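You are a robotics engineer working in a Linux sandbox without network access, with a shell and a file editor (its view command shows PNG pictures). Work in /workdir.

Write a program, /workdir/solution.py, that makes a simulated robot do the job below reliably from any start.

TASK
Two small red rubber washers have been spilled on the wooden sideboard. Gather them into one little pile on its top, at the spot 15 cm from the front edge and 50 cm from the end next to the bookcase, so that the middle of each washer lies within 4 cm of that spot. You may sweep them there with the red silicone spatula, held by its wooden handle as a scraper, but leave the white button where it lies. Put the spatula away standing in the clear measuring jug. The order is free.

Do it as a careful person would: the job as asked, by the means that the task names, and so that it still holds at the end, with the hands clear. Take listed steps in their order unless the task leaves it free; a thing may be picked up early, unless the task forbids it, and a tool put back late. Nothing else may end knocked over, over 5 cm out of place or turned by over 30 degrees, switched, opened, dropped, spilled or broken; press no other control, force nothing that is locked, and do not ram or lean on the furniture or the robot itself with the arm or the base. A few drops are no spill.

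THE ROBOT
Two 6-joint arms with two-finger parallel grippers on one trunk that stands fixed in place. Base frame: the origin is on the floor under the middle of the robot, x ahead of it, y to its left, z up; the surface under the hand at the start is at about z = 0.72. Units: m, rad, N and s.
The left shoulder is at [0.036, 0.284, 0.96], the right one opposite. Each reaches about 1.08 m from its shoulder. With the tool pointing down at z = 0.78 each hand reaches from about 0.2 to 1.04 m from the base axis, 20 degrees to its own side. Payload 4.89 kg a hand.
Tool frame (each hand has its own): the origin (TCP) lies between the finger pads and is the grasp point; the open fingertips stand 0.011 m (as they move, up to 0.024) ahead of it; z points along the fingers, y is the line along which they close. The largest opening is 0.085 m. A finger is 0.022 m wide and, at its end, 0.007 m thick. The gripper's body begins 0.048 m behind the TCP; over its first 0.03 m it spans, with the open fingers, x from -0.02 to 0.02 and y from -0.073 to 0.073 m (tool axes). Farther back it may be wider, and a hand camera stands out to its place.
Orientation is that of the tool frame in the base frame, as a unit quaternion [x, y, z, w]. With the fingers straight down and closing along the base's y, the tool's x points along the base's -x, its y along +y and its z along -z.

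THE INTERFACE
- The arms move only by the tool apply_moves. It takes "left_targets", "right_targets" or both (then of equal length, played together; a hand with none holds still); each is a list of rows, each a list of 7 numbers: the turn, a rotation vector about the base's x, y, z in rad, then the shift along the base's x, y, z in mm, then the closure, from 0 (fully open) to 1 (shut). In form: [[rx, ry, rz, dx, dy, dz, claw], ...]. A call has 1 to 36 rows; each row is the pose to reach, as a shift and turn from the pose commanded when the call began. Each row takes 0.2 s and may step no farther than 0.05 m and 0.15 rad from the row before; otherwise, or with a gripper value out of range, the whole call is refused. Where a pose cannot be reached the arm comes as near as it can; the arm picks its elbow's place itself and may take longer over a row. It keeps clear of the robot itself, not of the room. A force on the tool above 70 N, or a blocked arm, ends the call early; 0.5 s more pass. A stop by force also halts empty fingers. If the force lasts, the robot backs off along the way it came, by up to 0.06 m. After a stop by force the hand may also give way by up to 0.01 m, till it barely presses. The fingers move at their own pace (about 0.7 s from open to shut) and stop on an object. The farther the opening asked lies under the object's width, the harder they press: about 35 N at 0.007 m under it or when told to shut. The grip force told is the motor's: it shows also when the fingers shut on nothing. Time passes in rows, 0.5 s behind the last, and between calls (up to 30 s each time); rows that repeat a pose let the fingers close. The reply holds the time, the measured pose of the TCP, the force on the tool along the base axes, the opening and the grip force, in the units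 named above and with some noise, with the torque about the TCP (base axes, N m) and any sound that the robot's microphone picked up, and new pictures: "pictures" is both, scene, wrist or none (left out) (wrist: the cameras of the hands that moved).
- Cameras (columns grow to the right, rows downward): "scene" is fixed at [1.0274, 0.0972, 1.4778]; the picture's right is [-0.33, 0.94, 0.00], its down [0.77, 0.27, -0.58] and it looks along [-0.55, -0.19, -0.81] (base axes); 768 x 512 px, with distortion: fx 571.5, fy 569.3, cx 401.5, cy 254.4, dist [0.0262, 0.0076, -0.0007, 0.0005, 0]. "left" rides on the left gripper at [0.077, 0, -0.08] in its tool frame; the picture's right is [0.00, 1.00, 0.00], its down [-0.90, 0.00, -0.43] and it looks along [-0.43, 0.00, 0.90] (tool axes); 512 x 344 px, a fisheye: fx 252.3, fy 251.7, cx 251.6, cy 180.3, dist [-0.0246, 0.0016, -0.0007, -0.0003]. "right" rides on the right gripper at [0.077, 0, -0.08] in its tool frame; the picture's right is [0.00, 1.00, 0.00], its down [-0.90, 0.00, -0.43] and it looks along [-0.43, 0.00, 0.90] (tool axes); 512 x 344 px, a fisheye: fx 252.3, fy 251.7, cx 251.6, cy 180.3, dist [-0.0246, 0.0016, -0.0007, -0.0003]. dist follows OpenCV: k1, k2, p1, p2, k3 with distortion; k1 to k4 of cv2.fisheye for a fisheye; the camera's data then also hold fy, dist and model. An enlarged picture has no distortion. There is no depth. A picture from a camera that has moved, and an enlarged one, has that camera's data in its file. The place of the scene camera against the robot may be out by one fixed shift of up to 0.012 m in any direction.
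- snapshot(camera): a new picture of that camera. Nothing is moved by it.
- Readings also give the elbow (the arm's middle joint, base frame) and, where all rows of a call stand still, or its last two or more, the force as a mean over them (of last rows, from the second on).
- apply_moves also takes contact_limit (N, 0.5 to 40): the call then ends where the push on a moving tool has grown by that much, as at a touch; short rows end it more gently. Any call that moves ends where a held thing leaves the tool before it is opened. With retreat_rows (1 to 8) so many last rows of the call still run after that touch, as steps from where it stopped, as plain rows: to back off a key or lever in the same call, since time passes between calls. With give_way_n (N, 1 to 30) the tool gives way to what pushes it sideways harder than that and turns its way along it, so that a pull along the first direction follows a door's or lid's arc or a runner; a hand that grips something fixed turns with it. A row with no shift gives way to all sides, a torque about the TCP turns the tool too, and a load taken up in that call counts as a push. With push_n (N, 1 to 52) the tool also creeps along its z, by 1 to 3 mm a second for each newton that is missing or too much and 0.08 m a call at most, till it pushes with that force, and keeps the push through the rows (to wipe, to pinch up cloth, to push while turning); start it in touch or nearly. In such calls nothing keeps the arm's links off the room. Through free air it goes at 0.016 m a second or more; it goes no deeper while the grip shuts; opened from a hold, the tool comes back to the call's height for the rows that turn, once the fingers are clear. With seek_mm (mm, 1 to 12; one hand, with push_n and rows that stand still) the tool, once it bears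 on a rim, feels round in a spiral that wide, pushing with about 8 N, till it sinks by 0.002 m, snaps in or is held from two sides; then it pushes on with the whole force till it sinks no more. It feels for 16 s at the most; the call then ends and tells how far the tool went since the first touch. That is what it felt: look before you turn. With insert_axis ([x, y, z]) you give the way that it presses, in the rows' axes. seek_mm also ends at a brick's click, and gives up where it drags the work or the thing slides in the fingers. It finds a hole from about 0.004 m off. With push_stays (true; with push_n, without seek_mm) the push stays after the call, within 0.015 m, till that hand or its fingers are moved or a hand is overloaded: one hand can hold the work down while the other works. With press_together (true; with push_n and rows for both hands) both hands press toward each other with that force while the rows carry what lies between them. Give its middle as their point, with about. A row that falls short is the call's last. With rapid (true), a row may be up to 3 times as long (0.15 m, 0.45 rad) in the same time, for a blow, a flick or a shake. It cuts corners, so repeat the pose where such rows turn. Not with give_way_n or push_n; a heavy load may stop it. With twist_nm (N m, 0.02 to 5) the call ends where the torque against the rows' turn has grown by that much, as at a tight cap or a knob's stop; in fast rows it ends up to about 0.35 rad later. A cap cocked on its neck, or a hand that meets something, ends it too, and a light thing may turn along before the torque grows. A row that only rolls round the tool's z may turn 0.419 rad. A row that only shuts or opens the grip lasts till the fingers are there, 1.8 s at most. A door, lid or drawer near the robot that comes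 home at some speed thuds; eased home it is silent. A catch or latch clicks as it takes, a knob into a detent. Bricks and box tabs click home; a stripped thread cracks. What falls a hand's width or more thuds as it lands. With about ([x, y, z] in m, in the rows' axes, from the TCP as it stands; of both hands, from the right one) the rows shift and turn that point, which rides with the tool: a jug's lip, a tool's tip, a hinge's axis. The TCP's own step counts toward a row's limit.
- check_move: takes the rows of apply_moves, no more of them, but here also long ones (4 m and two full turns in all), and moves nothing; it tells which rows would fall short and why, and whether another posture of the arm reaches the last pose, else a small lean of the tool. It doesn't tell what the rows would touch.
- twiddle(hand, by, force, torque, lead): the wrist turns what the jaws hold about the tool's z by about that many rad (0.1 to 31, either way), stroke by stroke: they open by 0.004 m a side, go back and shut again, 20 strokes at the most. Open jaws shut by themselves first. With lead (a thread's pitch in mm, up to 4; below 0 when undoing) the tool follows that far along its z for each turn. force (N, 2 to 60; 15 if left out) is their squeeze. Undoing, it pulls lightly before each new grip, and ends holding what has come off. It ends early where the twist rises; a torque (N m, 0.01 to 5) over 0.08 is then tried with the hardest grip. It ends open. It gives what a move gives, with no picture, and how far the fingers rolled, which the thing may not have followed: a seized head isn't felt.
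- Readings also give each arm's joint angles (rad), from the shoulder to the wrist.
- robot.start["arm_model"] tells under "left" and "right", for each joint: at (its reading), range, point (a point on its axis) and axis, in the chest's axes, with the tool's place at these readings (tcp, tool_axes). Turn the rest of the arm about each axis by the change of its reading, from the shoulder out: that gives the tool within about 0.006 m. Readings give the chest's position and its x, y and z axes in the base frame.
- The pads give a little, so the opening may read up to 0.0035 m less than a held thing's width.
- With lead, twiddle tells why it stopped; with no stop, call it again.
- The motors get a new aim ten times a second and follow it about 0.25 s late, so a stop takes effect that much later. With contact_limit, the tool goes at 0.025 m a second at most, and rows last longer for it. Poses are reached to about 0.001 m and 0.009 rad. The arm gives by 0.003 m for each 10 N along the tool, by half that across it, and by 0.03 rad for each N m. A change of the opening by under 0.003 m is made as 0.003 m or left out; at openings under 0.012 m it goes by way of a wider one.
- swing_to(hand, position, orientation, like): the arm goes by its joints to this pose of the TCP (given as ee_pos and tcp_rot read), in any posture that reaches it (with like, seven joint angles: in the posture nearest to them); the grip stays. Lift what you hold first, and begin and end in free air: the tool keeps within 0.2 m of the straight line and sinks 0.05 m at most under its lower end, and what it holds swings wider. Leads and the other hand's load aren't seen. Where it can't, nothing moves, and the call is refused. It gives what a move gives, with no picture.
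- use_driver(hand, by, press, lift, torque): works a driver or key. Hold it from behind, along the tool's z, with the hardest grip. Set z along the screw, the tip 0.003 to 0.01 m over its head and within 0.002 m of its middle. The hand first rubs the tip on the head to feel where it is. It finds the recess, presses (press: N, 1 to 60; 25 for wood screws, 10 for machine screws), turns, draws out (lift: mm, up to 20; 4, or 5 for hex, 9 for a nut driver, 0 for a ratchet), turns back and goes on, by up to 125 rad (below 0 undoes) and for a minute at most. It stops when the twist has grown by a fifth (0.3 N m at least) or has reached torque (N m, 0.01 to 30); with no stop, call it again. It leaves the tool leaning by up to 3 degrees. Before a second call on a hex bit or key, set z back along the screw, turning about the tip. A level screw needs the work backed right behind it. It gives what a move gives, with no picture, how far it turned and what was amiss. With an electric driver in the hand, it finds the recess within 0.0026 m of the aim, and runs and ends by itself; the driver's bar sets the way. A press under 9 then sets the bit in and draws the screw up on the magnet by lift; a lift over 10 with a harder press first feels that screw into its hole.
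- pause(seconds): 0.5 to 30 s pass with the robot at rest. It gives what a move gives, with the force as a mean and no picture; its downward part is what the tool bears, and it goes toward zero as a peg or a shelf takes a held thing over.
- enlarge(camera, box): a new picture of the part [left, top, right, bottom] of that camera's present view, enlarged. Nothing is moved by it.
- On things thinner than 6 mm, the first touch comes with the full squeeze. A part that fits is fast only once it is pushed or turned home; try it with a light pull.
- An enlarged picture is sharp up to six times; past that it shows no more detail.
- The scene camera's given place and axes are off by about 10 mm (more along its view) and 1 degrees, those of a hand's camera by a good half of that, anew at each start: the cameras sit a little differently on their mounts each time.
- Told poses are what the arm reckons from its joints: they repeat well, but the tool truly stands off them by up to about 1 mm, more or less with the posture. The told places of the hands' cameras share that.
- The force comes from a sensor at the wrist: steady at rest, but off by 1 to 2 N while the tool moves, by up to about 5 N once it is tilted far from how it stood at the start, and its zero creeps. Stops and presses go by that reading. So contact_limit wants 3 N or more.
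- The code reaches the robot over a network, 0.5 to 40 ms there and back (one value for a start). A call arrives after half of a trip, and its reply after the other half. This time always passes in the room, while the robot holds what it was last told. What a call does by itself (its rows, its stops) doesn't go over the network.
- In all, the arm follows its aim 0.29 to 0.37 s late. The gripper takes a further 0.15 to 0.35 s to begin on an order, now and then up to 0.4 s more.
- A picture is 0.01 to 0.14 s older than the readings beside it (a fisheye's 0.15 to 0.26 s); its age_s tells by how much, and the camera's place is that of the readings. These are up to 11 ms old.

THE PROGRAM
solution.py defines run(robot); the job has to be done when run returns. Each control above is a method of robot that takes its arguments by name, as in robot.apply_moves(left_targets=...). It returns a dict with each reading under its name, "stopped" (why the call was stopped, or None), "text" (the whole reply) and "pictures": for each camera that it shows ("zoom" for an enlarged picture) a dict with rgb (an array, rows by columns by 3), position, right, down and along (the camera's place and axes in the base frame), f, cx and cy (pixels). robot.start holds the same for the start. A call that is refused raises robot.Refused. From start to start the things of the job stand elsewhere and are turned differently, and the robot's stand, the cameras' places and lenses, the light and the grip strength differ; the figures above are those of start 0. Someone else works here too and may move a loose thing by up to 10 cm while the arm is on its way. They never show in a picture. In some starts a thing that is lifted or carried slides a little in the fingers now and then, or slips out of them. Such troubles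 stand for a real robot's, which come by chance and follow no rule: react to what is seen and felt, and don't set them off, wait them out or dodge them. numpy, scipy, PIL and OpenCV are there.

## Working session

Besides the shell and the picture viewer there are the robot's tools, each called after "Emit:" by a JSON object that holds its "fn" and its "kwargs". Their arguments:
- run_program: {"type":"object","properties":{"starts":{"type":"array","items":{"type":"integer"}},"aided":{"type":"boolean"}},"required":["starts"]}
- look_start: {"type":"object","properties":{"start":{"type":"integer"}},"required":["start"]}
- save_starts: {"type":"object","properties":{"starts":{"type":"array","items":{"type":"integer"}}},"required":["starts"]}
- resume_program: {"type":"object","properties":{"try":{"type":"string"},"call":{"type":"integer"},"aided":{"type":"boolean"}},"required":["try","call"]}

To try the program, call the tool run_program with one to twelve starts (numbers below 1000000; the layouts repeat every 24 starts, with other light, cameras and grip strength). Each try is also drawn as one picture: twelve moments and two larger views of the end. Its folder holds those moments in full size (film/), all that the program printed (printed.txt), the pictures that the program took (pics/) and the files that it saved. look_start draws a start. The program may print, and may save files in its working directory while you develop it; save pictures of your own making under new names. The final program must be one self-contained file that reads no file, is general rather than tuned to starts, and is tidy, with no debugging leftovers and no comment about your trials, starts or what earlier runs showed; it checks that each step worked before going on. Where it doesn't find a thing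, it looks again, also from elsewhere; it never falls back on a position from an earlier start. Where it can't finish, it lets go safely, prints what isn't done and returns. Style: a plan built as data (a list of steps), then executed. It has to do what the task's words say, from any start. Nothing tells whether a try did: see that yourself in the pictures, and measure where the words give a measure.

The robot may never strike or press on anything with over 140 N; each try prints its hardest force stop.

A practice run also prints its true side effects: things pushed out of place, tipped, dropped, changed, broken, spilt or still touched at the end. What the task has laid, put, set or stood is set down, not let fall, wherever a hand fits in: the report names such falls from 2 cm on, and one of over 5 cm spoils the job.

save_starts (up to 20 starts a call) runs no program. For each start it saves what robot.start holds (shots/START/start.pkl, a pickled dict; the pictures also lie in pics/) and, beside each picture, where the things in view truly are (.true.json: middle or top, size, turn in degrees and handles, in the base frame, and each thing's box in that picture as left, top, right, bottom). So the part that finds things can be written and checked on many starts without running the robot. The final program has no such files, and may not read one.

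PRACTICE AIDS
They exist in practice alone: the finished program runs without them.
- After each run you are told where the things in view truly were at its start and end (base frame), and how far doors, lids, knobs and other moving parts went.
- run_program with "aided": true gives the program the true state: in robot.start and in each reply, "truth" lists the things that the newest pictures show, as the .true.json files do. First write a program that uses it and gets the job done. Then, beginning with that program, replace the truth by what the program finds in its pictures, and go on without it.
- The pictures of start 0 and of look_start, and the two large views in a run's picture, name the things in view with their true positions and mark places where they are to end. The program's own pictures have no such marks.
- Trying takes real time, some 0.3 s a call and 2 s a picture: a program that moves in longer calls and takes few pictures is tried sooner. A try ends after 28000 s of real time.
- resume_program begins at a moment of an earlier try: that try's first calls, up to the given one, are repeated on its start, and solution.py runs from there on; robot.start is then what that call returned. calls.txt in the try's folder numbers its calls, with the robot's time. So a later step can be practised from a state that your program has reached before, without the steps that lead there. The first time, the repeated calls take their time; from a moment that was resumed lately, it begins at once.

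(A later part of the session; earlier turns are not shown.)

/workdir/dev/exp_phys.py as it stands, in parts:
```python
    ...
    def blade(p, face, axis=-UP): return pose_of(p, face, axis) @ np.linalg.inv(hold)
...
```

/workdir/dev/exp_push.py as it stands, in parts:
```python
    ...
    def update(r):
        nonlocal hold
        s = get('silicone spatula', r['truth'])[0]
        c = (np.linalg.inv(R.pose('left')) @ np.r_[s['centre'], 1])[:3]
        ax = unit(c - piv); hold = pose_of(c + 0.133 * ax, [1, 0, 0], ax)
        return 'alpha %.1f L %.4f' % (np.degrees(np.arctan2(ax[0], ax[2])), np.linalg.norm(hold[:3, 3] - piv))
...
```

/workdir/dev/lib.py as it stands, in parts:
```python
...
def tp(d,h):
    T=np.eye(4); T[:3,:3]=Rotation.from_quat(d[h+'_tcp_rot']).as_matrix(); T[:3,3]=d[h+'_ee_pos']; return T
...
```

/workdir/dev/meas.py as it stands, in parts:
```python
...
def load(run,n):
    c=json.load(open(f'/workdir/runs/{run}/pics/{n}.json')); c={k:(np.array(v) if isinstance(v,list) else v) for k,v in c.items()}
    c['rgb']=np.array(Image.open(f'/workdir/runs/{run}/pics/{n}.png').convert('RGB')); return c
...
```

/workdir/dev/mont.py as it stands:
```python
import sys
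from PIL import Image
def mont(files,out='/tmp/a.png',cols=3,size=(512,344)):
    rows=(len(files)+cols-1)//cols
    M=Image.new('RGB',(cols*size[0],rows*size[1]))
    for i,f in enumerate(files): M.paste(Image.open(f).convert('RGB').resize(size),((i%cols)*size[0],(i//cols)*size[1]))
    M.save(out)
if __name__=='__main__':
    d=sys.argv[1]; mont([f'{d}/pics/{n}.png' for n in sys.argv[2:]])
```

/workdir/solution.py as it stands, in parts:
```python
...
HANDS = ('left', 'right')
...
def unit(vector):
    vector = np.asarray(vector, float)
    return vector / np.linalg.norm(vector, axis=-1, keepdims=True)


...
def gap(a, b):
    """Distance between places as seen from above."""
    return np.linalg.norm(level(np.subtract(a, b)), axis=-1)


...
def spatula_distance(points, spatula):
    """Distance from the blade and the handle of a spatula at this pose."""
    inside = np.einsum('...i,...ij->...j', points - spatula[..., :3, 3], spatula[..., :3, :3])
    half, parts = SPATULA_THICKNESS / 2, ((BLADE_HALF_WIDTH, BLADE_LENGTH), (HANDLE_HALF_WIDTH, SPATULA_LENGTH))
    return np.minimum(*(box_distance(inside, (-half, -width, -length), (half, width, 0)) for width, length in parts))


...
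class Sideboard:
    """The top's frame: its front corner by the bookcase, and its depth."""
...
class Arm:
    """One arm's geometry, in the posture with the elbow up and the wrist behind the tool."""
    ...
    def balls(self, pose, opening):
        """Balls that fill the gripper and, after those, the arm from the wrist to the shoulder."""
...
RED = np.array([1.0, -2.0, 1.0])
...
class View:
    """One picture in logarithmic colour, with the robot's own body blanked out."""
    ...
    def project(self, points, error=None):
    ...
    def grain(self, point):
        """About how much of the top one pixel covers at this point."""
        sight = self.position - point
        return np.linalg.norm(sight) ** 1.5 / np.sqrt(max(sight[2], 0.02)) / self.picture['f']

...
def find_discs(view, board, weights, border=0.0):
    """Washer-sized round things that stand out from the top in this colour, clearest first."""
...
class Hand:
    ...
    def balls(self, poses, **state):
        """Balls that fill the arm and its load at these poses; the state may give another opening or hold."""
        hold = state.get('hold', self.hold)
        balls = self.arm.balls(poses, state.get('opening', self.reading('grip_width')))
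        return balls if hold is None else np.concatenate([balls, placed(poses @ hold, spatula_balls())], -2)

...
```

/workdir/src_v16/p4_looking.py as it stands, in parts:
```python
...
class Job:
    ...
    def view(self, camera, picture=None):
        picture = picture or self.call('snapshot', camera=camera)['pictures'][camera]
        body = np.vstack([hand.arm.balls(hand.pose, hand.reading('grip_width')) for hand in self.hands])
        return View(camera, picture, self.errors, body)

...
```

```bash
cd /workdir && sed -n '1096,1234p;1592,1766p' solution.py
```

```text
    def view(self, camera, picture=None):
        picture = picture or self.call('snapshot', camera=camera)['pictures'][camera]
        body = np.vstack([hand.arm.balls(hand.pose, hand.reading('grip_width')) for hand in self.hands])
        return View(camera, picture, self.errors, body)

    def look(self, hand):
        """Take pictures with this hand's camera and the scene camera; gives the names of what is seen."""
        views = [self.view(hand.name), self.view('scene')]
        if hand.holds_as_scraper():
            hand.measure_hold(views)
            if slide := find_slide(views[0], hand.pose @ hand.hold):
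                hand.hold = shifted(hand.hold, slide * hand.hold[:3, 2])
                hand.measure_hold(views)
        return self.note(views)

    def look_at(self, hand, points, through=()):
        """Bring the hand's camera to another place, where it has these points in clear view, and look."""
        points = np.reshape(points, (-1, 3))
        bearings = np.radians(np.arange(0, 360, 30))
        turns = np.concatenate([turned(hand.pose, bearings), pose_of(UP, heading(bearings), -UP)])
        right, down, distance = grid((-0.4, 0, 0.4), (-0.55, -0.2, 0.1), (0.25, 0.32, 0.4, 0.5))
        sights = carry(hand.camera, distance[:, None] * unit(np.column_stack([right, down, 1 + 0 * down])))
        nudges = np.column_stack(grid((-0.06, 0, 0.06), (-0.06, 0, 0.06), (0, 0.04, 0.08)))
        poses = shifted(turns[:, None], points.mean(0) - carry(turns, sights)).reshape(-1, 4, 4)
        poses = np.concatenate([shifted(hand.pose, nudges), poses])
        poses = poses[(hand.room_left(poses) > 0.012) & (effort(poses, hand.pose) > 0.03)]
        poses = poses[self.in_view(hand, poses, points, through)]
        sight = (poses @ hand.camera)[:, :3, 3] - points.mean(0)
        coarseness = np.sum(sight ** 2, -1) / sight[:, 2]
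        hand.travel(poses[np.argsort(hand.arm.toil(hand.pose, poses) + coarseness + 2 * hand.exposure(poses))])
        return self.look(hand)

    def in_view(self, hand, poses, points, through):
        """For each pose, whether the camera sees all the points from above, with nothing between."""
        cameras = poses @ hand.camera
        x, y, z = np.moveaxis(carry(np.linalg.inv(cameras), points), -1, 0)
        sights = points - cameras[:, None, :3, 3]
        good = (np.abs(x) < z) & (np.abs(y) < 0.66 * z) & (unit(sights)[..., 2] < -0.6)
        body = hand.balls(poses, hold=None if 'spatula' in through else hand.hold)[:, None]
        offsets = body[..., :3] - cameras[:, None, None, :3, 3]
        part = np.clip(np.sum(offsets * sights[:, :, None], -1) / np.sum(sights ** 2, -1)[..., None], 0, 1)
        passing = np.linalg.norm(offsets - part[..., None] * sights[:, :, None], axis=-1)
        own = np.linalg.norm(offsets, axis=-1) < body[..., 3] + 0.02
        good &= np.all(own | (passing > 1.2 * body[..., 3] + 0.018 * part), -1)
        rays = points[:, None] - np.linspace(0.06, 0.9, 15)[:, None] * sights[:, :, None]
        for name, distance in self.room.distances(rays).items():
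            if name in {'jug', 'metronome', 'bookcase', 'trunk'} - set(through):
                good &= distance.min(-1) > 0.008
        return good.all(-1)

    def note(self, views):
        """Bring the places of the things up to date; gives the names of what these views show."""
        room = self.room
        seen = self._note_washers(views) | self._note_jug(views)
        if all(hand.hold is None for hand in self.hands):
            seen |= self._note_spatula(views)
        self._note_metronome(views)
        self._note_button(views)
        room.missing -= seen
        return seen

    def _note_washers(self, views):
        room = self.room
        reds = [(view, place) for view in views for place in find_discs(view, room.board, RED)]
        sightings = [group[0] for group in cluster(reds, 0.014)][:6]

        def misfit(name, sighting):
            if sighting is None:
                return MOVED_AT_MOST
            distance = gap(sighting[1], room.washers[name]) if name in room.washers else 0
            return min(distance, 0.9 * MOVED_AT_MOST) if name in room.missing else distance

        pair = min(itertools.permutations(sightings + [None, None], 2),
                   key=lambda pair: misfit(0, pair[0]) + misfit(1, pair[1]))
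        seen = {name: sighting for name, sighting in enumerate(pair) if sighting is not None}
        for name, (view, place) in seen.items():
            if name in room.missing or view.grain(place) < 0.0022 or gap(place, room.washers[name]) > 0.008:
                room.washers[name] = place
        return set(seen)

    def _note_button(self, views):
        room = self.room
        whites = [(view, place) for view in views for place in find_discs(view, room.board, WHITE)]
        for (_, place), *others in cluster(whites, 0.012):
            if others and (room.button is None or gap(place, room.button) < MOVED_AT_MOST):
                room.button = place
                break

    def _note_metronome(self, views):
        """It keeps the place that it was first found at, until the views show that place empty."""
        room, solid, last = self.room, metronome_solid(self.room.board), self.room.metronome
        if last is None or shows_solid(views, solid, last) and fit_solid(views, solid, last, [(3, 0.001)])[1] < 0.18:
            place, match = find_solid(views, room.board, solid, last)
            if match > 0.45:
                room.metronome = place

    def _note_jug(self, views):
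        """While the jug is hidden, it is taken to stand where it stood."""
        room, solid, last = self.room, jug_solid(), self.room.jug
        lost = 'jug' in room.missing
        place, match = (None, 0) if last is None else fit_solid(views, solid, last)
        if match < 0.55 and (lost or shows_solid(views, solid, last)):
            other, other_match = find_solid(views, room.board, solid, None if lost else last)
            if other_match > max(match + 0.12, 0.45):
                place, match = other, other_match
        if match < 0.42:
            return set()
        if room.jug_handle is None or gap(place, last) > 0.015:
            room.jug_handle = find_jug_handle(views, place)
        room.jug = place
        return {'jug'}

    def _note_spatula(self, views):
        room = self.room
        if room.jug is not None:
            reds = np.array([red_in_jug(view, room.board, room.jug) for view in views])
            if np.sum(reds > 0.15) >= (1 if room.stowed else 2) and not np.any(reds < 0.15):
                room.stowed = True
                return {'spatula'}
        poses = (find_spatula(some, room.board, room.spatula) for some in (views, views[:1]))
        pose = next((pose for pose in poses if pose is not None), None)
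        if pose is None:
            return set()
        room.spatula, room.stowed = pose, False
        return {'spatula'}

    def confirm(self, name, hand, points, through=()):
        """Look at a thing from elsewhere, twice if need be, and have it searched for unless it is seen."""
        if not any(name in self.look_at(hand, points, through) for _ in range(2)):
            self.miss(name)

    def miss(self, name):
        self.room.missing.add(name)
        raise Setback(f'{"a washer" if name in (0, 1) else "the " + name} is not where it was')


# Places for the left hand over the top, as u, v and the angle by which its camera looks toward the end.
OUTLOOKS = ((0.85, 0.08, 0.0), (0.70, 0.10, 1.2), (0.48, 0.00, 0.0), (0.42, 0.08, -1.2), (0.28, 0.00, 0.4))

def strays(job):
    """The washers that are still to be swept, the nearest to the spot first."""
    room = job.room
    allowed = 0.026 if job.rounds[sweep] < 16 else SPOT_RADIUS - 0.008
    away = {name: gap(place, room.spot) for name, place in room.washers.items() if name not in room.missing}
    return sorted((name for name in away if away[name] > allowed), key=away.get)


def gathered(job):
    room = job.room
    return not room.missing & {0, 1} and all(gap(place, room.spot) < SPOT_RADIUS - 0.004
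                                             for place in room.washers.values())


def sweep(job):
    """Set the blade down behind a washer, push for as long as it goes along, and look where it has come to."""
    hand, room, name = job.left, job.room, strays(job)[0]
    job.stalls[sweep] += 1
    if job.stalls[sweep] % 5 == 0:
        put_down(job)
        raise Setback('the strokes get nowhere, so the spatula is taken anew')
    stroke, start = plan_stroke(job, name), room.washers[name]
    way = unit(level(stroke.target - start))
    job.stalls[stroke.style.tilt, stroke.style.face] += 1
    hand.travel(shifted(stroke.blade @ np.linalg.inv(hand.hold), BLADE_HOVER * UP))
    job.look(hand)
    if gap(room.washers[name], start) > 0.007 or not hand.holds_as_scraper():
        return
    set_blade_down(hand, stroke.blade)
    touched_with, unseen, going = hand.hold, 0, True
    while going and (push := next_push(job, name, stroke, way)):
        before = room.washers[name]
        if not hand.move(push[0], PUSH_STEP, limit=4):
            room.washers[name] = before + push[1]
        unseen = 0 if name in job.look(hand) else unseen + 1
        going = unseen < 3 and gap(room.washers[name], before) > 0.003 and effort(hand.hold, touched_with) < 0.04
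    hand.move(shifted(hand.pose, np.array([0.002, BLADE_HOVER])[:, None] * UP - 0.008 * way), 0.012)
    if name not in job.look(hand):
        job.confirm(name, hand, room.washers[name])
    if gap(room.washers[name], start) > min(0.3 * gap(start, stroke.target), 0.012):
        job.stalls.clear()


# ---------------------------------------------------------------------------- putting the spatula away

JUG_LEAN = np.radians(20)


def ways_into_jug(job):
    """For each way to lean the spatula into the jug, best first: the tool's poses from above to the floor."""
    hand, foot = job.left, job.room.jug
    swing, face = grid(np.radians(np.arange(-180, 180, 15)), (-1, 1))
    away = heading(azimuth(foot - hand.arm.base) + swing)[:, None]
    part = np.linspace(0, 1, 5)[:, None]
    tips = foot + 0.02 * part * away + ((JUG_HEIGHT + 0.025) * (1 - part) + JUG_FLOOR * part) * UP
    axis = np.sin(JUG_LEAN) * away - np.cos(JUG_LEAN) * UP
    tools = pose_of(tips, face[:, None, None] * away, axis) @ np.linalg.inv(hand.hold)
    drawn_back = shifted(tools[:, -1], -0.1 * tools[:, -1, :3, 2])
    good = ((hand.room_left(tools, ('jug', 'sideboard')).min(1) > 0.005)
            & (hand.room_left(drawn_back, ('jug', 'sideboard')) > 0))
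    cost = hand.arm.toil(hand.pose, tools[:, 0]) + 2.5 * hand.exposure(tools[:, 0])
    return tools[good][np.argsort(cost[good])]


def hover_over_jug(job):
    """Bring the blade over the jug, anew where a look from there shows a change; gives the way in."""
    hand, room = job.left, job.room
    for _ in range(3):
        ways, hold, jug = ways_into_jug(job), hand.hold, room.jug
        if len(ways) == 0 or not hand.holds_as_scraper():
            break
        hand.travel(ways[:, 0])
        job.look(hand)
        if effort(hand.hold, hold) < 0.018 and gap(room.jug, jug) < 0.02:
            return ways[np.argmin(effort(ways[:, 0], hand.pose))]
    put_down(job)
    raise Setback('this hold gives no way into the jug, so the spatula is taken anew')


def stand_in_jug(job):
    """Lean the spatula into the jug till it touches the floor, let go, and draw the hand back."""
    hand, room = job.left, job.room
    pile_stood = gathered(job)
    job.confirm('jug', hand, room.jug + JUG_WATER * UP, ('jug',))
    if gathered(job) < pile_stood:
        return
    above, *_, floor = hover_over_jug(job)
    descent = [above, shifted(floor, 0.012 * UP), shifted(floor, -0.02 * UP)]
    touched = hand.move(descent, (0.005, 0.005, 0.0015), limit=3)
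    job.look(hand)
    stands = touched and hand.tip[2] < TOP_Z + 0.025 and gap(hand.tip, room.jug) < JUG_FOOT_RADIUS
    if not stands or gathered(job) < pile_stood:
        hand.move(above, 0.01)
        raise Setback('a washer has been moved' if stands else 'the blade did not come to the floor of the jug')
    hand.hold, room.stowed = None, True
    hand.open_to(HANDLE_OPENING)
    hand.move(shifted(hand.pose, -0.1 * hand.pose[:3, 2]), 0.012)
    job.confirm('spatula', hand, room.jug + JUG_WATER * UP, ('jug',))


def clear_hands(job):
    """Raise the hands out of the way, after a last look at the pile."""
    try:
        if not job.left.is_parked():
            job.look_at(job.left, job.room.spot)
    finally:
        for hand in job.hands:
            hand.park()


def recover(job):
    """After a setback, open empty fingers and lift off whatever they were near."""
    for hand in job.hands:
        if hand.hold is None and hand.opening == 0:
            hand.open_to(HANDLE_OPENING)
        lifted = shifted(hand.pose, 0.03 * UP)
        if (job.room.surveyed and not hand.is_parked() and hand.arm.reaches(lifted)
                and hand.room_left(hand.pose[None])[0] < 0.012):
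            hand.move(lifted, 0.012)


# ---------------------------------------------------------------------------- the plan

Step = namedtuple('Step', 'goal action ready done rounds')

PLAN = [
    Step('measure the sideboard', survey, rounds=3,
         ready=lambda job: True,
         done=lambda job: job.room.surveyed),
    Step('find the washers, the spatula and the jug', search, rounds=20,
         ready=lambda job: job.room.surveyed,
         done=lambda job: not job.room.missing),
    Step('take the spatula by its handle', take_spatula, rounds=18,
         ready=lambda job: not job.room.missing & {'spatula', 'jug'} and not given_up(job, stand_in_jug),
         done=lambda job: job.left.holds_as_scraper() or job.room.stowed),
    Step('sweep the washers together at the spot', sweep, rounds=40,
         ready=lambda job: job.left.holds_as_scraper(),
         done=lambda job: not strays(job)),
    Step('stand the spatula in the jug', stand_in_jug, rounds=8,
         ready=lambda job: job.left.hold is not None,
         done=lambda job: job.room.stowed),
    Step('let go of the spatula', put_down, rounds=3,
         ready=lambda job: True,
         done=lambda job: not holder(job)),
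    Step('clear the hands', clear_hands, rounds=3,
         ready=lambda job: job.room.surveyed and not holder(job),
         done=lambda job: all(hand.is_parked() for hand in job.hands)),
]


def given_up(job, action):
    return any(step.action is action and job.rounds[action] >= step.rounds for step in PLAN)


def next_step(job):
    """The first step that can be taken and isn't done, or None."""
    return next((step for step in PLAN
                 if not given_up(job, step.action) and step.ready(job) and not step.done(job)), None)


def run(robot):
    job = Job(robot)
    while step := next_step(job):
        try:
            step.action(job)
        except Exception as setback:  # whatever went wrong, the spatula still has to be put away
            print(f'Trying to {step.goal}: {setback}.')
            with contextlib.suppress(Setback):
                recover(job)
        job.rounds[step.action] += 1
    results = {'the washers lie at the spot': job.room.surveyed and gathered(job),
               'the spatula stands in the jug': job.room.stowed and 'spatula' not in job.room.missing,
               'the hands are clear': all(hand.is_parked() for hand in job.hands)}
    for result, holds in results.items():
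        print('Done:' if holds else 'Not done:', result)
```

```bash
cd /workdir && ls runs/049_start241/pics | grep png | tr '\n' ' ' | cut -c900-; python3 dev/mont.py runs/049_start241 121_left 126_left 130_left 122_scene 127_scene 131_scene 2>&1 | tail -1
```

```text
png 137_left.png 138_scene.png 143_left.png 144_scene.png 147_left.png 148_scene.png 150_left.png 151_scene.png 154_left.png 155_scene.png 160_left.png 161_scene.png 164_left.png 165_scene.png 167_left.png 168_scene.png 170_left.png 171_scene.png 173_left.png 174_scene.png 177_left.png 178_scene.png 180_left.png 181_scene.png 183_left.png 184_scene.png 187_left.png 188_scene.png 197_left.png 198_scene.png 200_left.png 201_scene.png 207_left.png 208_scene.png 211_left.png 212_scene.png 215_left.png 216_scene.png 220_left.png 221_scene.png 223_left.png 224_scene.png 
FileNotFoundError: [Errno 2] No such file or directory: 'runs/049_start241/pics/121_left.png'
```

```bash
cd /workdir && cat runs/049_start241/pics/137_left.json | head -c 900; echo; python3 - <<'E'
import glob,os
calls=[l.split() for l in open('runs/049_start241/calls.txt') if l[0].isdigit()]
snaps=[c for c in calls if c[3]=='snapshot']
pics=sorted(os.path.basename(f)[:-4] for f in glob.glob('runs/049_start241/pics/*.png') if not os.path.basename(f).startswith('000'))
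print(len(snaps),len(pics))
for c,p in list(zip(snaps[::-1],pics[::-1]))[::-1]:
    if int(c[0])>=110: print(c[0],c[1],p,end=' | ')
E
```

```text
{"position": [0.7367, -0.0135, 0.996], "right": [-0.4981, 0.867, -0.0008], "down": [0.6731, 0.3873, 0.63], "along": [0.5465, 0.3134, -0.7766], "f": 252.3, "cx": 251.6, "cy": 180.3, "fy": 251.7, "dist": [-0.0246, 0.0016, -0.0007, -0.0003], "model": "fisheye", "age_s": 0.221}
106 106
111 191.5 126_left | 112 191.5 127_scene | 114 194.4 129_left | 115 194.4 130_scene | 117 201.1 132_left | 118 201.2 133_scene | 121 212.3 137_left | 122 212.4 138_scene | 126 231.2 143_left | 127 231.2 144_scene | 130 242.3 147_left | 131 242.3 148_scene | 133 249.1 150_left | 134 249.2 151_scene | 137 260.6 154_left | 138 260.7 155_scene | 142 279.6 160_left | 143 279.7 161_scene | 146 286.6 164_left | 147 286.7 165_scene | 149 290.0 167_left | 150 290.1 168_scene | 152 293.5 170_left | 153 293.6 171_scene | 155 296.1 173_left | 156 296.1 174_scene | 159 307.7 177_left | 160 307.8 178_scene | 162 312.8 180_left | 163 312.8 181_scene | 165 318.8 183_left | 166 318.9 184_scene | 169 330.3 187_left | 170 330.3 188_scene | 178 380.8 197_left | 179 380.9 198_scene | 181 382.7 200_left | 182 382.8 201_scene | 188 393.1 207_left | 189 393.2 208_scene | 192 408.4 211_left | 193 408.5 212_scene | 196 419.6 215_left | 197 419.7 216_scene | 201 426.3 220_left | 202 426.4 221_scene | 204 428.8 223_left | 205 428.8 224_scene | 
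```

```bash
cd /workdir && python3 - <<'E'
import sys; sys.path.insert(0,'dev')
from mont import mont
from PIL import Image
d='runs/049_start241/pics/'
mont([d+n+'.png' for n in '132_left 137_left 143_left 154_left 177_left 215_left'.split()])
A=Image.open('/tmp/a.png')
names='130 133 138 144 155 178 198 224'.split()
M=Image.new('RGB',(1536,688+192)); M.paste(A,(0,0))
for i,n in enumerate(names):
    im=Image.open(d+n+'_scene.png').convert('RGB'); M.paste(im.crop((288,245,384,341)).resize((192,192),Image.BICUBIC),(192*i,688))
M.save('/tmp/a.png')
E
```

```text
(no output)
```

View /tmp/a.png

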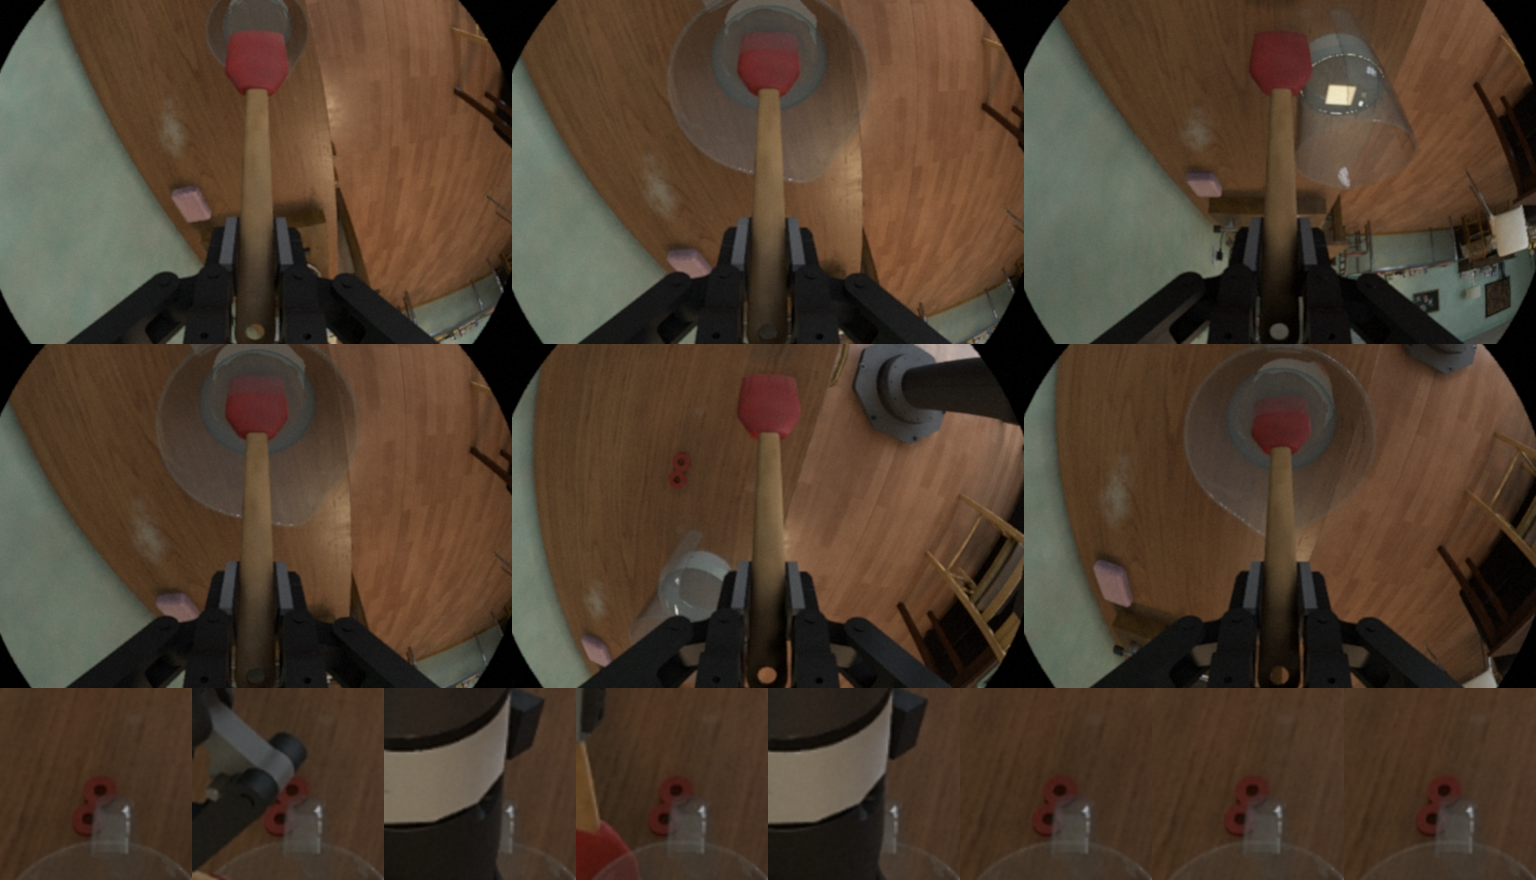

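```bash
cd /workdir && sed -n '157,178p;349,447p;518,541p;755,767p;810,866p' solution.py; cat dev/state.py | head -40
```

```text
class Sideboard:
    """The top's frame: its front corner by the bookcase, and its depth."""

    def __init__(self, corner, backward, depth):
        self.corner, self.depth = np.asarray(corner, float), depth
        self.axes = np.array([np.cross(UP, backward), backward, UP])
        self.along, self.backward = self.axes[:2]

    def at(self, u, v, h=0.0):
        return self.corner + np.stack(np.broadcast_arrays(u, v, h), -1) @ self.axes

    def local(self, points):
        return (np.asarray(points) - self.corner) @ self.axes.T

    def inset(self, points):
        """How far inside the top's edges the points lie."""
        u, v, _ = np.moveaxis(self.local(points), -1, 0)
        return np.minimum(u, np.minimum(v, self.depth - v))


# ---------------------------------------------------------------------------- the robot's body

class View:
    """One picture in logarithmic colour, with the robot's own body blanked out."""

    def __init__(self, camera, picture, errors, body):
        self.camera, self.picture, self.errors = camera, picture, errors
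        self.fisheye = picture.get('model') == 'fisheye'
        rgb = cv2.GaussianBlur(picture['rgb'].astype(np.float32), (0, 0), 0.6)
        self.colour = np.log(rgb + 5)
        self.colour[self._blanked(body)] = np.nan

    def _blanked(self, body):
        mask = np.zeros(self.colour.shape[:2], np.uint8)
        sight = body[:, :3] - self.position
        distance = np.linalg.norm(sight, axis=1)
        ahead = (sight @ self.picture['along'] > 0.01) & (distance > body[:, 3] + 0.02)
        circle = heading(np.linspace(0, 2 * np.pi, 14, endpoint=False))
        for ball, direction in zip(body[ahead], unit(sight[ahead])):
            rim = carry(pose_of(ball[:3], self.picture['right'], direction), 1.2 * ball[3] * circle)
            pixels = self.project(rim)
            pixels = pixels[np.isfinite(pixels[:, 0])].astype(np.int32)
            if len(pixels) > 2:
                cv2.fillConvexPoly(mask, cv2.convexHull(pixels), 1)
        if self.fisheye:
            rows, columns = np.indices(mask.shape)
            off_centre = np.hypot(columns - self.picture['cx'], rows - self.picture['cy'])
            mask[off_centre > 0.99 * self.picture['f']] = 1
        return mask > 0

    def frame(self, error=None):
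        """The camera's place and axes, corrected by its mounting error (a turn and a shift)."""
        error = self.errors[self.camera] if error is None else error
        axes = np.column_stack([self.picture[name] for name in ('right', 'down', 'along')])
        return (self.picture['position'] + axes @ error[3:],
                axes @ Rotation.from_rotvec(error[:3]).as_matrix())

    @property
    def position(self):
        return self.frame()[0]

    def project(self, points, error=None):
        position, axes = self.frame(error)
        x, y, z = np.moveaxis((points - position) @ axes, -1, 0)
        k = self.picture['dist']
        if self.fisheye:
            radius = np.hypot(x, y) + 1e-12
            angle = np.arctan2(radius, z)
            scale = np.where(angle < 1.5, angle * np.polyval([*k[::-1], 1], angle ** 2) / radius, np.nan)
            a, b = x * scale, y * scale
        else:
            z = np.where(z > 0.4 * np.hypot(x, y), z, np.nan)
            x, y = x / z, y / z
            square = x * x + y * y
            scale = np.polyval([k[4], k[1], k[0], 1], square)
            a = x * scale + 2 * k[2] * x * y + k[3] * (square + 2 * x * x)
            b = y * scale + 2 * k[3] * x * y + k[2] * (square + 2 * y * y)
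        return np.stack([self.picture['cx'] + self.picture['f'] * a,
                         self.picture['cy'] + self.picture['fy'] * b], -1)

    def colour_at(self, pixels):
        """The colour at these pixels; NaN where it is blanked or outside the picture."""
        flat = np.nan_to_num(pixels, nan=-9).astype(np.float32).reshape(-1, pixels.shape[-2], 2)
        colour = cv2.remap(self.colour, flat, None, cv2.INTER_LINEAR, borderValue=(np.nan,) * 3)
        return colour.reshape(pixels.shape[:-1] + (3,))

    def sample(self, points):
        return self.colour_at(self.project(points))

    def grain(self, point):
        """About how much of the top one pixel covers at this point."""
        sight = self.position - point
        return np.linalg.norm(sight) ** 1.5 / np.sqrt(max(sight[2], 0.02)) / self.picture['f']

    def contrast(self, outline, weights, width):
        """Inside minus outside at each point of closed outline(s), within so many pixels of it."""
        pixels = self.project(outline)
        tangent = np.roll(pixels, -1, -2) - np.roll(pixels, 1, -2)
        normal = tangent[..., ::-1] * [1, -1] / (np.linalg.norm(tangent, axis=-1, keepdims=True) + 1e-9)
        middle = mean_seen(pixels, -2)[..., None, :]
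        normal *= np.sign(np.nansum(normal * (pixels - middle), (-1, -2), keepdims=True))
        steps = [self.colour_at(pixels - offset * normal) - self.colour_at(pixels + offset * normal)
                 for offset in width * np.array([1 / 3, 2 / 3, 1])]
        return np.sum(np.mean(steps, 0) * weights, -1)


def top_cells(board, cell, height=0.0, border=0.0):
    """A grid of points over the part of the top that the arms can reach."""
    return board.at(np.arange(-border, 1.25, cell)[:, None],
                    np.arange(-border, board.depth + border, cell), height)


def wood_colour(view, board):
    """The colour of the bare top in this view."""
    colour = view.sample(top_cells(board, 0.01)).reshape(-1, 3)
    brown = colour[colour @ GREEN < -0.2]
    return np.median(brown, 0) if len(brown) else np.full(3, np.nan)


# ---------------------------------------------------------------------------- finding the sideboard

def find_discs(view, board, weights, border=0.0):
    """Washer-sized round things that stand out from the top in this colour, clearest first."""
    cell = 0.002
    cells = top_cells(board, cell, WASHER_HEIGHT / 2, border + 0.02)
    image = view.sample(cells) @ weights
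    response = smooth(image, ring(0.005, 0.011, cell)) - smooth(image, ring(0.014, 0.019, cell))
    circle = heading(np.linspace(0, 2 * np.pi, 24, endpoint=False))
    found = []
    for index in peaks(response, 0.15, 9, 12):
        def score(shifts, centre=cells[index]):
            middles = centre + np.pad(shifts, ((0, 0), (0, 1)))
            rims = middles[:, None] + WASHER_RADIUS * circle
            return mean_seen(np.clip(view.contrast(rims, weights, 2.0), 0, 0.8), -1, 20)

        place = cells[index] + np.append(climb(score, (0, 0), (0.001, 0.001), 3)[0], 0)
        inner, outer = (view.sample(place + radius * circle) @ weights for radius in (0.0085, 0.017))
        if (np.isfinite(inner).all() and np.isfinite(outer).mean() > 0.7
                and board.inset(place) > -border and view.grain(place) < 0.005):
            clearness = np.percentile(inner, 15) - np.nanpercentile(outer, 75)
            if clearness > 0.15:
                found.append((clearness, place))
    return [place for _, place in sorted(found, key=lambda item: -item[0])]


def cluster(sightings, radius):
    """Groups of (view, place) sightings that lie together, the largest group first."""
    groups = []
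    for view, place in sorted(sightings, key=lambda item: item[0].grain(item[1])):
        for group in groups:
            if gap(group[0][1], place) < radius and all(view is not other for other, _ in group):
                group.append((view, place))
                break
        else:
            groups.append([(view, place)])
    return sorted(groups, key=len, reverse=True)


class Room:
    """What is known of the sideboard and of the things on it. The washers are named 0 and 1."""

    MARGINS = {'sideboard': 0.0, 'spatula': 0.002, 'button': 0.005, 0: 0.002, 1: 0.002}

    def __init__(self):
        self.board = self.button = self.metronome = self.jug = self.jug_handle = self.spatula = None
        self.washers = {}
        self.missing = {0, 1, 'spatula', 'jug'}
        self.surveyed = self.stowed = False

    @property
    def spot(self):
        return self.board.at(*SPOT)

    def distances(self, points):
        """For each obstacle by name, how far the points are from it."""
        local, depth = self.board.local(points), self.board.depth
        found = {'trunk': box_distance(points, *Arm.BEAM), 'wall': depth + 0.005 - local[..., 1]}
        if not self.surveyed:
            found['unseen'] = box_distance(local, (-2, 0, -1), (2, depth, 0.24))
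            return found
        found['sideboard'] = np.minimum(box_distance(local, (0, 0, -1), (2, depth, 0)),
                                        box_distance(local, (0, -0.04, -1), (2, 0, -0.07)))
        found['bookcase'] = box_distance(local, (-2, BOOKCASE_FRONT, -1), (BOOKCASE_SIDE, 2, 2))
        for name, place in [*self.washers.items(), ('button', self.button)]:
            if place is not None:
                found[name] = column_distance(points, place, (WASHER_RADIUS,) * 2, (-1, WASHER_HEIGHT / 2))
        if self.metronome is not None:
            found['metronome'] = self._from_metronome(local - self.board.local(self.metronome))
        if self.jug is not None:
            found['jug'] = self._from_jug(points)
        if self.stowed:
            found['spatula'] = column_distance(points, self.jug, (0.05, 0.11), (JUG_HEIGHT, SPATULA_LENGTH))
        elif self.spatula is not None:
            found['spatula'] = spatula_distance(points, self.spatula)
        return found

    @staticmethod
    def _from_metronome(local):
        """The tapered case, with the rod and its catch in front and the key at the side."""
        half = np.interp(local[..., 2], (0, METRONOME_HEIGHT), (METRONOME_HALF_FOOT, METRONOME_HALF_TOP))
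        high = np.stack([half, half, np.full_like(half, METRONOME_HEIGHT)], -1)
        return np.min([box_distance(local, -high, high),
                       box_distance(local, (-0.015, -0.068, 0.05), (0.015, 0, 0.20)),
                       box_distance(local, (-0.020, -0.087, 0.05), (0.020, 0, 0.075)),
                       box_distance(local, (-0.085, -0.015, 0.015), (0, 0.015, 0.045))], 0)

    def _from_jug(self, points):
        """The body with its spout and handle; a handle that wasn't made out may be on any side."""
        body = column_distance(points, self.jug, (JUG_FOOT_RADIUS, JUG_RIM_RADIUS + 0.002), (0, JUG_HEIGHT))
        if self.jug_handle is None:
            return np.minimum(body, column_distance(points, self.jug, (0.107, 0.107), (0.035, JUG_HEIGHT)))
        inside = (points - self.jug) @ pose_of(self.jug, heading(self.jug_handle), UP)[:3, :3]
        return np.min([body, box_distance(inside, (0, -0.014, 0.035), (0.107, 0.014, 0.135)),
                       box_distance(inside, (-0.072, -0.014, 0.12), (0, 0.014, JUG_HEIGHT))], 0)

"""job_at(run, call): a Job rebuilt from a log, on a robot that only records"""
exec(open('/workdir/dev/lib.py').read())
np.set_printoptions(legacy='1.25',suppress=True,linewidth=200,precision=3)
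def job_at(run,call):
    log=load_log(run)
    class R:
        start=log[0][2]
        class Refused(Exception): pass
    job=Job(R)
    for n,k,r in log[:call+1]: job.readings.update(r)
    st=log[call][2]['state']
    for k,v in st.items():
        if k=='board': job.room.board=Sideboard(v['corner'],v['backward'],v['depth'])
        elif k=='holds': job.left.hold,job.right.hold=v
        elif k=='errors': job.errors.update(v)
        else: setattr(job.room,k,v)
    return job
```

```bash
cd /workdir && export OMP_NUM_THREADS=1 && cat > dev/ghosts.py <<'E'
"""ghosts.py RUN cx cy names...: red discs found in saved pictures (true board, no calibration)"""
import sys,json
exec(open('/workdir/solution.py').read())
from PIL import Image
np.set_printoptions(suppress=True,precision=3)
def view_of(f):
    p=json.load(open(f+'.json')); p={k:(np.array(v) if isinstance(v,list) else v) for k,v in p.items()}
    p['rgb']=np.array(Image.open(f+'.png').convert('RGB')); cam=f.split('_')[-1]
    return View(cam,p,{cam:np.zeros(6)},np.empty((0,4)))
if __name__=='__main__':
    run=sys.argv[1]; c=np.array([float(sys.argv[2]),float(sys.argv[3]),.72]); b=unit(np.array([1,-1,0.]))
    board=Sideboard(c+[-.724,-.408,0],b,.447)
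    for n in sys.argv[4:]:
        v=view_of(f'{run}/pics/{n}')
        print(n,[(p[:2].round(3).tolist(),v.project(p).round().tolist(),round(float(v.grain(p)),4)) for p in find_discs(v,board,RED)])
E
python3 dev/ghosts.py runs/049_start241 .971 .019 129_left 130_scene 132_left 133_scene 137_left 138_scene 143_left 144_scene 150_left 154_left 155_scene 160_left 161_scene 164_left 167_left 170_left 173_left 174_scene 177_left 178_scene 180_left 181_scene 183_left 184_scene 187_left 188_scene 197_left 215_left
```

```text
129_left [([0.696, -0.144], [227.0, 132.0], 0.0013)]
130_scene [([0.681, -0.169], [338.0, 296.0], 0.0016)]
132_left []
133_scene [([0.681, -0.168], [338.0, 296.0], 0.0016), ([0.748, -0.104], [318.0, 353.0], 0.0015)]
137_left []
138_scene [([0.746, -0.023], [350.0, 400.0], 0.0014)]
143_left []
144_scene [([0.681, -0.169], [338.0, 296.0], 0.0016), ([0.701, -0.152], [331.0, 311.0], 0.0015)]
150_left []
154_left []
155_scene [([0.746, -0.023], [350.0, 399.0], 0.0014)]
160_left []
161_scene [([0.681, -0.169], [338.0, 296.0], 0.0016), ([0.701, -0.152], [331.0, 311.0], 0.0015)]
164_left []
167_left []
170_left [([0.713, -0.126], [268.0, 13.0], 0.0011)]
173_left []
174_scene []
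177_left [([0.688, -0.143], [169.0, 117.0], 0.0013), ([0.705, -0.128], [165.0, 135.0], 0.0013)]
178_scene [([0.681, -0.169], [338.0, 296.0], 0.0016), ([0.701, -0.152], [331.0, 311.0], 0.0015)]
180_left [([0.694, -0.137], [104.0, 19.0], 0.0015), ([0.711, -0.123], [106.0, 35.0], 0.0014)]
181_scene [([0.681, -0.169], [338.0, 296.0], 0.0016), ([0.7, -0.152], [332.0, 310.0], 0.0015)]
183_left []
184_scene [([0.742, -0.099], [324.0, 353.0], 0.0015)]
187_left []
188_scene [([0.739, -0.018], [356.0, 400.0], 0.0014)]
197_left []
215_left []
```

```bash
cd /workdir; sed -n '14,44p;129,135p' solution.py; cat dev/lib.py | head -40; cat dev/rolls.py | head -40; grep -n "_note_washers\|find_discs" src/*.py dev/mock.py
```

```text
import numpy as np
from scipy import ndimage
from scipy.optimize import least_squares
from scipy.sparse.csgraph import dijkstra
from scipy.spatial.distance import cdist
from scipy.spatial.transform import Rotation

UP = np.array([0.0, 0.0, 1.0])
HANDS = ('left', 'right')
CAMERAS = ('scene', *HANDS)

# The task and the room.
TOP_Z = 0.72
SPOT = (0.50, 0.15)
SPOT_RADIUS = 0.04
BOOKCASE_SIDE, BOOKCASE_FRONT = -0.07, 0.14
MOVED_AT_MOST = 0.13

# Shapes of the things. The spatula's frame has its origin at the middle of the blade's tip,
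# x out of the blade's face and z from the handle toward the tip.
WASHER_RADIUS, WASHER_HEIGHT = 0.012, 0.004
SPATULA_LENGTH, SPATULA_THICKNESS, HANDLE_HOLE = 0.266, 0.013, 0.258
BLADE_LENGTH, BLADE_MIDDLE, BLADE_HALF_WIDTH, HANDLE_HALF_WIDTH = 0.104, 0.049, 0.027, 0.0085
JUG_HEIGHT, JUG_RIM_RADIUS, JUG_FOOT_RADIUS, JUG_FLOOR, JUG_WATER = 0.145, 0.0585, 0.045, 0.004, 0.054
METRONOME_HEIGHT, METRONOME_HALF_FOOT, METRONOME_HALF_TOP = 0.21, 0.0565, 0.018

# The middle of the finger pads in the tool frame, with the fingers nearly shut.
PAD_MIDDLE = np.array([0.0, 0.0, 0.005])
FULL_OPENING, HANDLE_OPENING = 0.085, 0.046


def spatula_distance(points, spatula):
    """Distance from the blade and the handle of a spatula at this pose."""
    inside = np.einsum('...i,...ij->...j', points - spatula[..., :3, 3], spatula[..., :3, :3])
    half, parts = SPATULA_THICKNESS / 2, ((BLADE_HALF_WIDTH, BLADE_LENGTH), (HANDLE_HALF_WIDTH, SPATULA_LENGTH))
    return np.minimum(*(box_distance(inside, (-half, -width, -length), (half, width, 0)) for width, length in parts))


import pickle,json,time,glob,sys
DEBUG=0
for _f in sorted(glob.glob('/workdir/src/p*.py')): exec(compile(open(_f).read(),_f,'exec'))
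def tp(d,h):
    T=np.eye(4); T[:3,:3]=Rotation.from_quat(d[h+'_tcp_rot']).as_matrix(); T[:3,3]=d[h+'_ee_pos']; return T
def truth(s):
    T={}
    for c in ['scene','left','right']:
        for t in json.load(open(f'/workdir/shots/{s%24}/pics/000_{c}.true.json'))['things']: T[(t['name'],tuple(t.get('centre',t.get('top'))))]=t
    return list(T.values())
def true_board(s):
    m=[t for t in truth(s) if t['name']=='metronome'][0]; a=np.radians(m['yaw']); U=-heading(a); V=np.array([U[1],-U[0],0])
    return Sideboard(np.array(m['centre'][:2]+[0.72])-0.18*U-0.219*V,V,0.445)
def load_log(run):
    log=pickle.load(open(f'/workdir/runs/{run}/log.pkl','rb'))
    for _,_,r in log:
        for p in r['pictures'].values(): p['rgb']=cv2.imdecode(p['rgb'],cv2.IMREAD_COLOR)
    return log
def views_of(log,errors):
    out=[]; d={}
    for i,(n,k,r) in enumerate(log):
        d.update(r)
        if r['pictures']:
            body=np.vstack([Arm(h,log[0][2]).balls(tp(d,h),d[h+'_grip_width']) for h in HANDS])
            for c,p in r['pictures'].items():
                v=View(c,p,errors,body); v.call=i; v.reply=dict(d); out.append(v)
    return out
def new_errors(): return {c:np.zeros(6) for c in('left','right','scene')}
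def all_truth(log):
    T={}
    for _,_,r in log:
        for t in r.get('truth') or []: T[(t['name'],tuple(t.get('centre',t.get('top'))))]=t
    return list(T.values())
def sheet(ims,cols,path='/tmp/a.png',size=None):
    size=size or ims[0].shape[1::-1]; ims=[cv2.resize(i,size,interpolation=cv2.INTER_AREA) for i in ims]
    ims+= [ims[0]*0]*(-len(ims)%cols)
    cv2.imwrite(path,np.vstack([np.hstack(ims[i:i+cols]) for i in range(0,len(ims),cols)])[...,::-1])
"""rolls.py RUNS: roll of the scraper about its handle in each hand picture"""
exec(open('/workdir/dev/lib.py').read())
def rolled(H,a):
    a=np.asarray(a); R=pose_of(np.zeros(3),heading(a),UP); return H@R
for run in sys.argv[1:]:
    log=pickle.load(open(f'{run}/log.pkl','rb')); d={}; out=[]
    for i,(n,k,r) in enumerate(log):
        d.update(r)
        if n!='snapshot' or k['camera']!='left' or not r.get('pictures'): continue
        H=r['state']['holds'][0]
        if H is None or H[2,2]<.7: out.append('|') if out and out[-1]!='|' else 0; continue
        if i+2<len(log) and log[i+2][2]['state']['holds'][0] is not None: H=log[i+2][2]['state']['holds'][0]
        p=dict(r['pictures']['left']); p['rgb']=cv2.imdecode(p['rgb'],1); T=tp(d,'left')
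        v=View('left',p,r['state']['errors'],placed(T,gripper_balls(.017))); A=np.radians(np.arange(-90,91,3.))
        m=spatula_match([v],T@rolled(H,A),3,handle=False); m0=spatula_match([v],(T@H)[None],2,handle=False)[0]
        out.append('%d:w%.1f,r%d,%.2f/%.2f'%(i,1000*d['left_grip_width'],round(np.degrees(A[m.argmax()])),m.max(),m0))
    if len(sys.argv)==2: print(run,' '.join(out))
    else:
        o=[x for x in out if x!='|']; R=np.array([int(x.split(',')[1][1:]) for x in o]); W=np.array([float(x.split(',')[0].split('w')[1]) for x in o]); M=np.array([float(x.split('/')[1]) for x in o])
        if len(o): print(run[5:],'r%d..%d w%.1f..%.1f m%.2f..%.2f'%(R.min(),R.max(),W.min(),W.max(),M.min(),M.max()),end='\n' if int(run.split('start')[1])%2 else ' | ')
src/p2_vision.py:221:def find_discs(view, board, weights, border=0.0):
src/p2_vision.py:475:        return {'washer': find_discs(view, board, RED, 0.02), 'button': find_discs(view, board, WHITE),
src/p4_looking.py:74:        seen = self._note_washers(views) | self._note_jug(views)
src/p4_looking.py:82:    def _note_washers(self, views):
src/p4_looking.py:84:        reds = [(view, place) for view in views for place in find_discs(view, room.board, RED)]
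src/p4_looking.py:103:        whites = [(view, place) for view in views for place in find_discs(view, room.board, WHITE)]
```

```bash
cd /workdir && export OMP_NUM_THREADS=1 && python3 - <<'E'
f='src/p4_looking.py'; s=open(f).read()
old="""    def _note_washers(self, views):
        room = self.room
        reds = [(view, place) for view in views for place in find_discs(view, room.board, RED)]
"""
new="""    def _behind_spatula(self, view, place):
        \"\"\"Whether the held spatula covers this place in the view, so that the red there is its blade.\"\"\"
        sight = place + np.arange(0, 0.4, 0.002)[:, None] * unit(view.position - place)
        return any(spatula_distance(sight, hand.pose @ hand.hold).min() < -0.004
                   for hand in self.hands if hand.hold is not None)

    def _note_washers(self, views):
        room = self.room
        reds = [(view, place) for view in views for place in find_discs(view, room.board, RED)
                if not self._behind_spatula(view, place)]
"""
assert old in s; open(f,'w').write(s.replace(old,new))
E
sed -n 115,120p solution.py
cat > dev/veto.py <<'E'
"""veto.py RUNS: depth of each red sighting's sight line in the held spatula; real = at a washer's known place"""
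exec(open('/workdir/dev/lib.py').read())
out=[]
for run in sys.argv[1:]:
    log=pickle.load(open(f'{run}/log.pkl','rb')); d={}
    for i,(n,k,r) in enumerate(log):
        d.update(r)
        if n!='snapshot' or not r.get('pictures') or i+4>=len(log): continue
        j=next(j for j in range(i+1,len(log)) if log[j][0]!='snapshot' or j==len(log)-1); st=log[j][2]['state']
        H=st['holds'][0]
        if H is None or r['state']['holds'][0] is None: continue
        c=k['camera']; p=dict(r['pictures'][c]); p['rgb']=cv2.imdecode(p['rgb'],1); T=tp(d,'left')
        body=np.vstack([Arm(h,log[0][2]).balls(tp(d,h),d[h+'_grip_width']) for h in HANDS])
        v=View(c,p,st['errors'],body); b=st['board']; b=Sideboard(b['corner'],b['backward'],b['depth'])
        for q in find_discs(v,b,RED):
            depth=spatula_distance(q+np.arange(0,.4,.002)[:,None]*unit(v.position-q),T@H).min()
            out.append((run[5:],i,c,depth,min(gap(q,w) for w in st['washers'].values()),v.project(q)))
pickle.dump(out,open('/tmp/veto_%s.pkl'%sys.argv[1].replace('/','_'),'wb'))
E
(timeout 560 python3 dev/veto.py runs/040_start19[2-9] & timeout 560 python3 dev/veto.py runs/040_start20[0-3] runs/037_start18[2-5]; wait); ls /tmp/veto_*
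```

```text
def box_distance(points, low, high):
    """Distance from an axis-parallel box; below zero inside it."""
    out = np.maximum(np.subtract(low, points), np.subtract(points, high))
    return np.linalg.norm(np.maximum(out, 0), axis=-1) + np.minimum(out.max(-1), 0)


/tmp/veto_runs_040_start192.pkl
/tmp/veto_runs_040_start200.pkl
```

```bash
cd /workdir && export OMP_NUM_THREADS=1 && python3 - <<'E'
import pickle,glob,numpy as np
o=[x for f in glob.glob('/tmp/veto_*.pkl') for x in pickle.load(open(f,'rb'))]
D=np.array([x[3] for x in o])*1000; G=np.array([x[4] for x in o])*1000
real=G<14
print(len(o),'sightings; at a washer',real.sum(),'elsewhere',(~real).sum())
bins=[-7,-6,-5,-4,-3,-2,0,2,4,8,1e9]
print(bins); print('at a washer',np.histogram(D[real],bins)[0]); print('elsewhere  ',np.histogram(D[~real],bins)[0])
for x in o:
    if x[4]>=.014 or x[3]<-.002: print(x[0],x[1],x[2],'depth %.1f gap %.0f'%(1000*x[3],1000*x[4]),x[5].round())
E
```

```text
931 sightings; at a washer 920 elsewhere 11
[-7, -6, -5, -4, -3, -2, 0, 2, 4, 8, 1000000000.0]
at a washer [  0   2   2   0   2   4   5   8  18 879]
elsewhere   [8 2 1 0 0 0 0 0 0 0]
040_start200 161 scene depth -6.4 gap 154 [448. 186.]
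040_start200 168 scene depth -6.5 gap 113 [434. 198.]
040_start200 171 scene depth -6.4 gap 117 [428. 199.]
040_start200 174 scene depth -6.3 gap 112 [421. 202.]
040_start200 177 scene depth -5.5 gap 113 [418. 202.]
040_start200 180 scene depth -5.3 gap 149 [422. 192.]
040_start200 187 scene depth -6.4 gap 112 [413. 204.]
040_start200 196 scene depth -6.4 gap 113 [398. 207.]
040_start200 199 scene depth -6.4 gap 147 [402. 198.]
040_start202 44 scene depth -2.6 gap 2 [425. 221.]
040_start202 92 scene depth -4.9 gap 245 [331. 279.]
040_start203 50 scene depth -5.4 gap 0 [401. 188.]
037_start182 77 scene depth -4.3 gap 0 [336. 273.]
037_start183 54 scene depth -2.9 gap 0 [385. 249.]
037_start183 83 scene depth -5.8 gap 0 [364. 261.]
037_start185 68 scene depth -4.7 gap 4 [366. 266.]
040_start198 63 scene depth -6.4 gap 60 [483. 212.]
```

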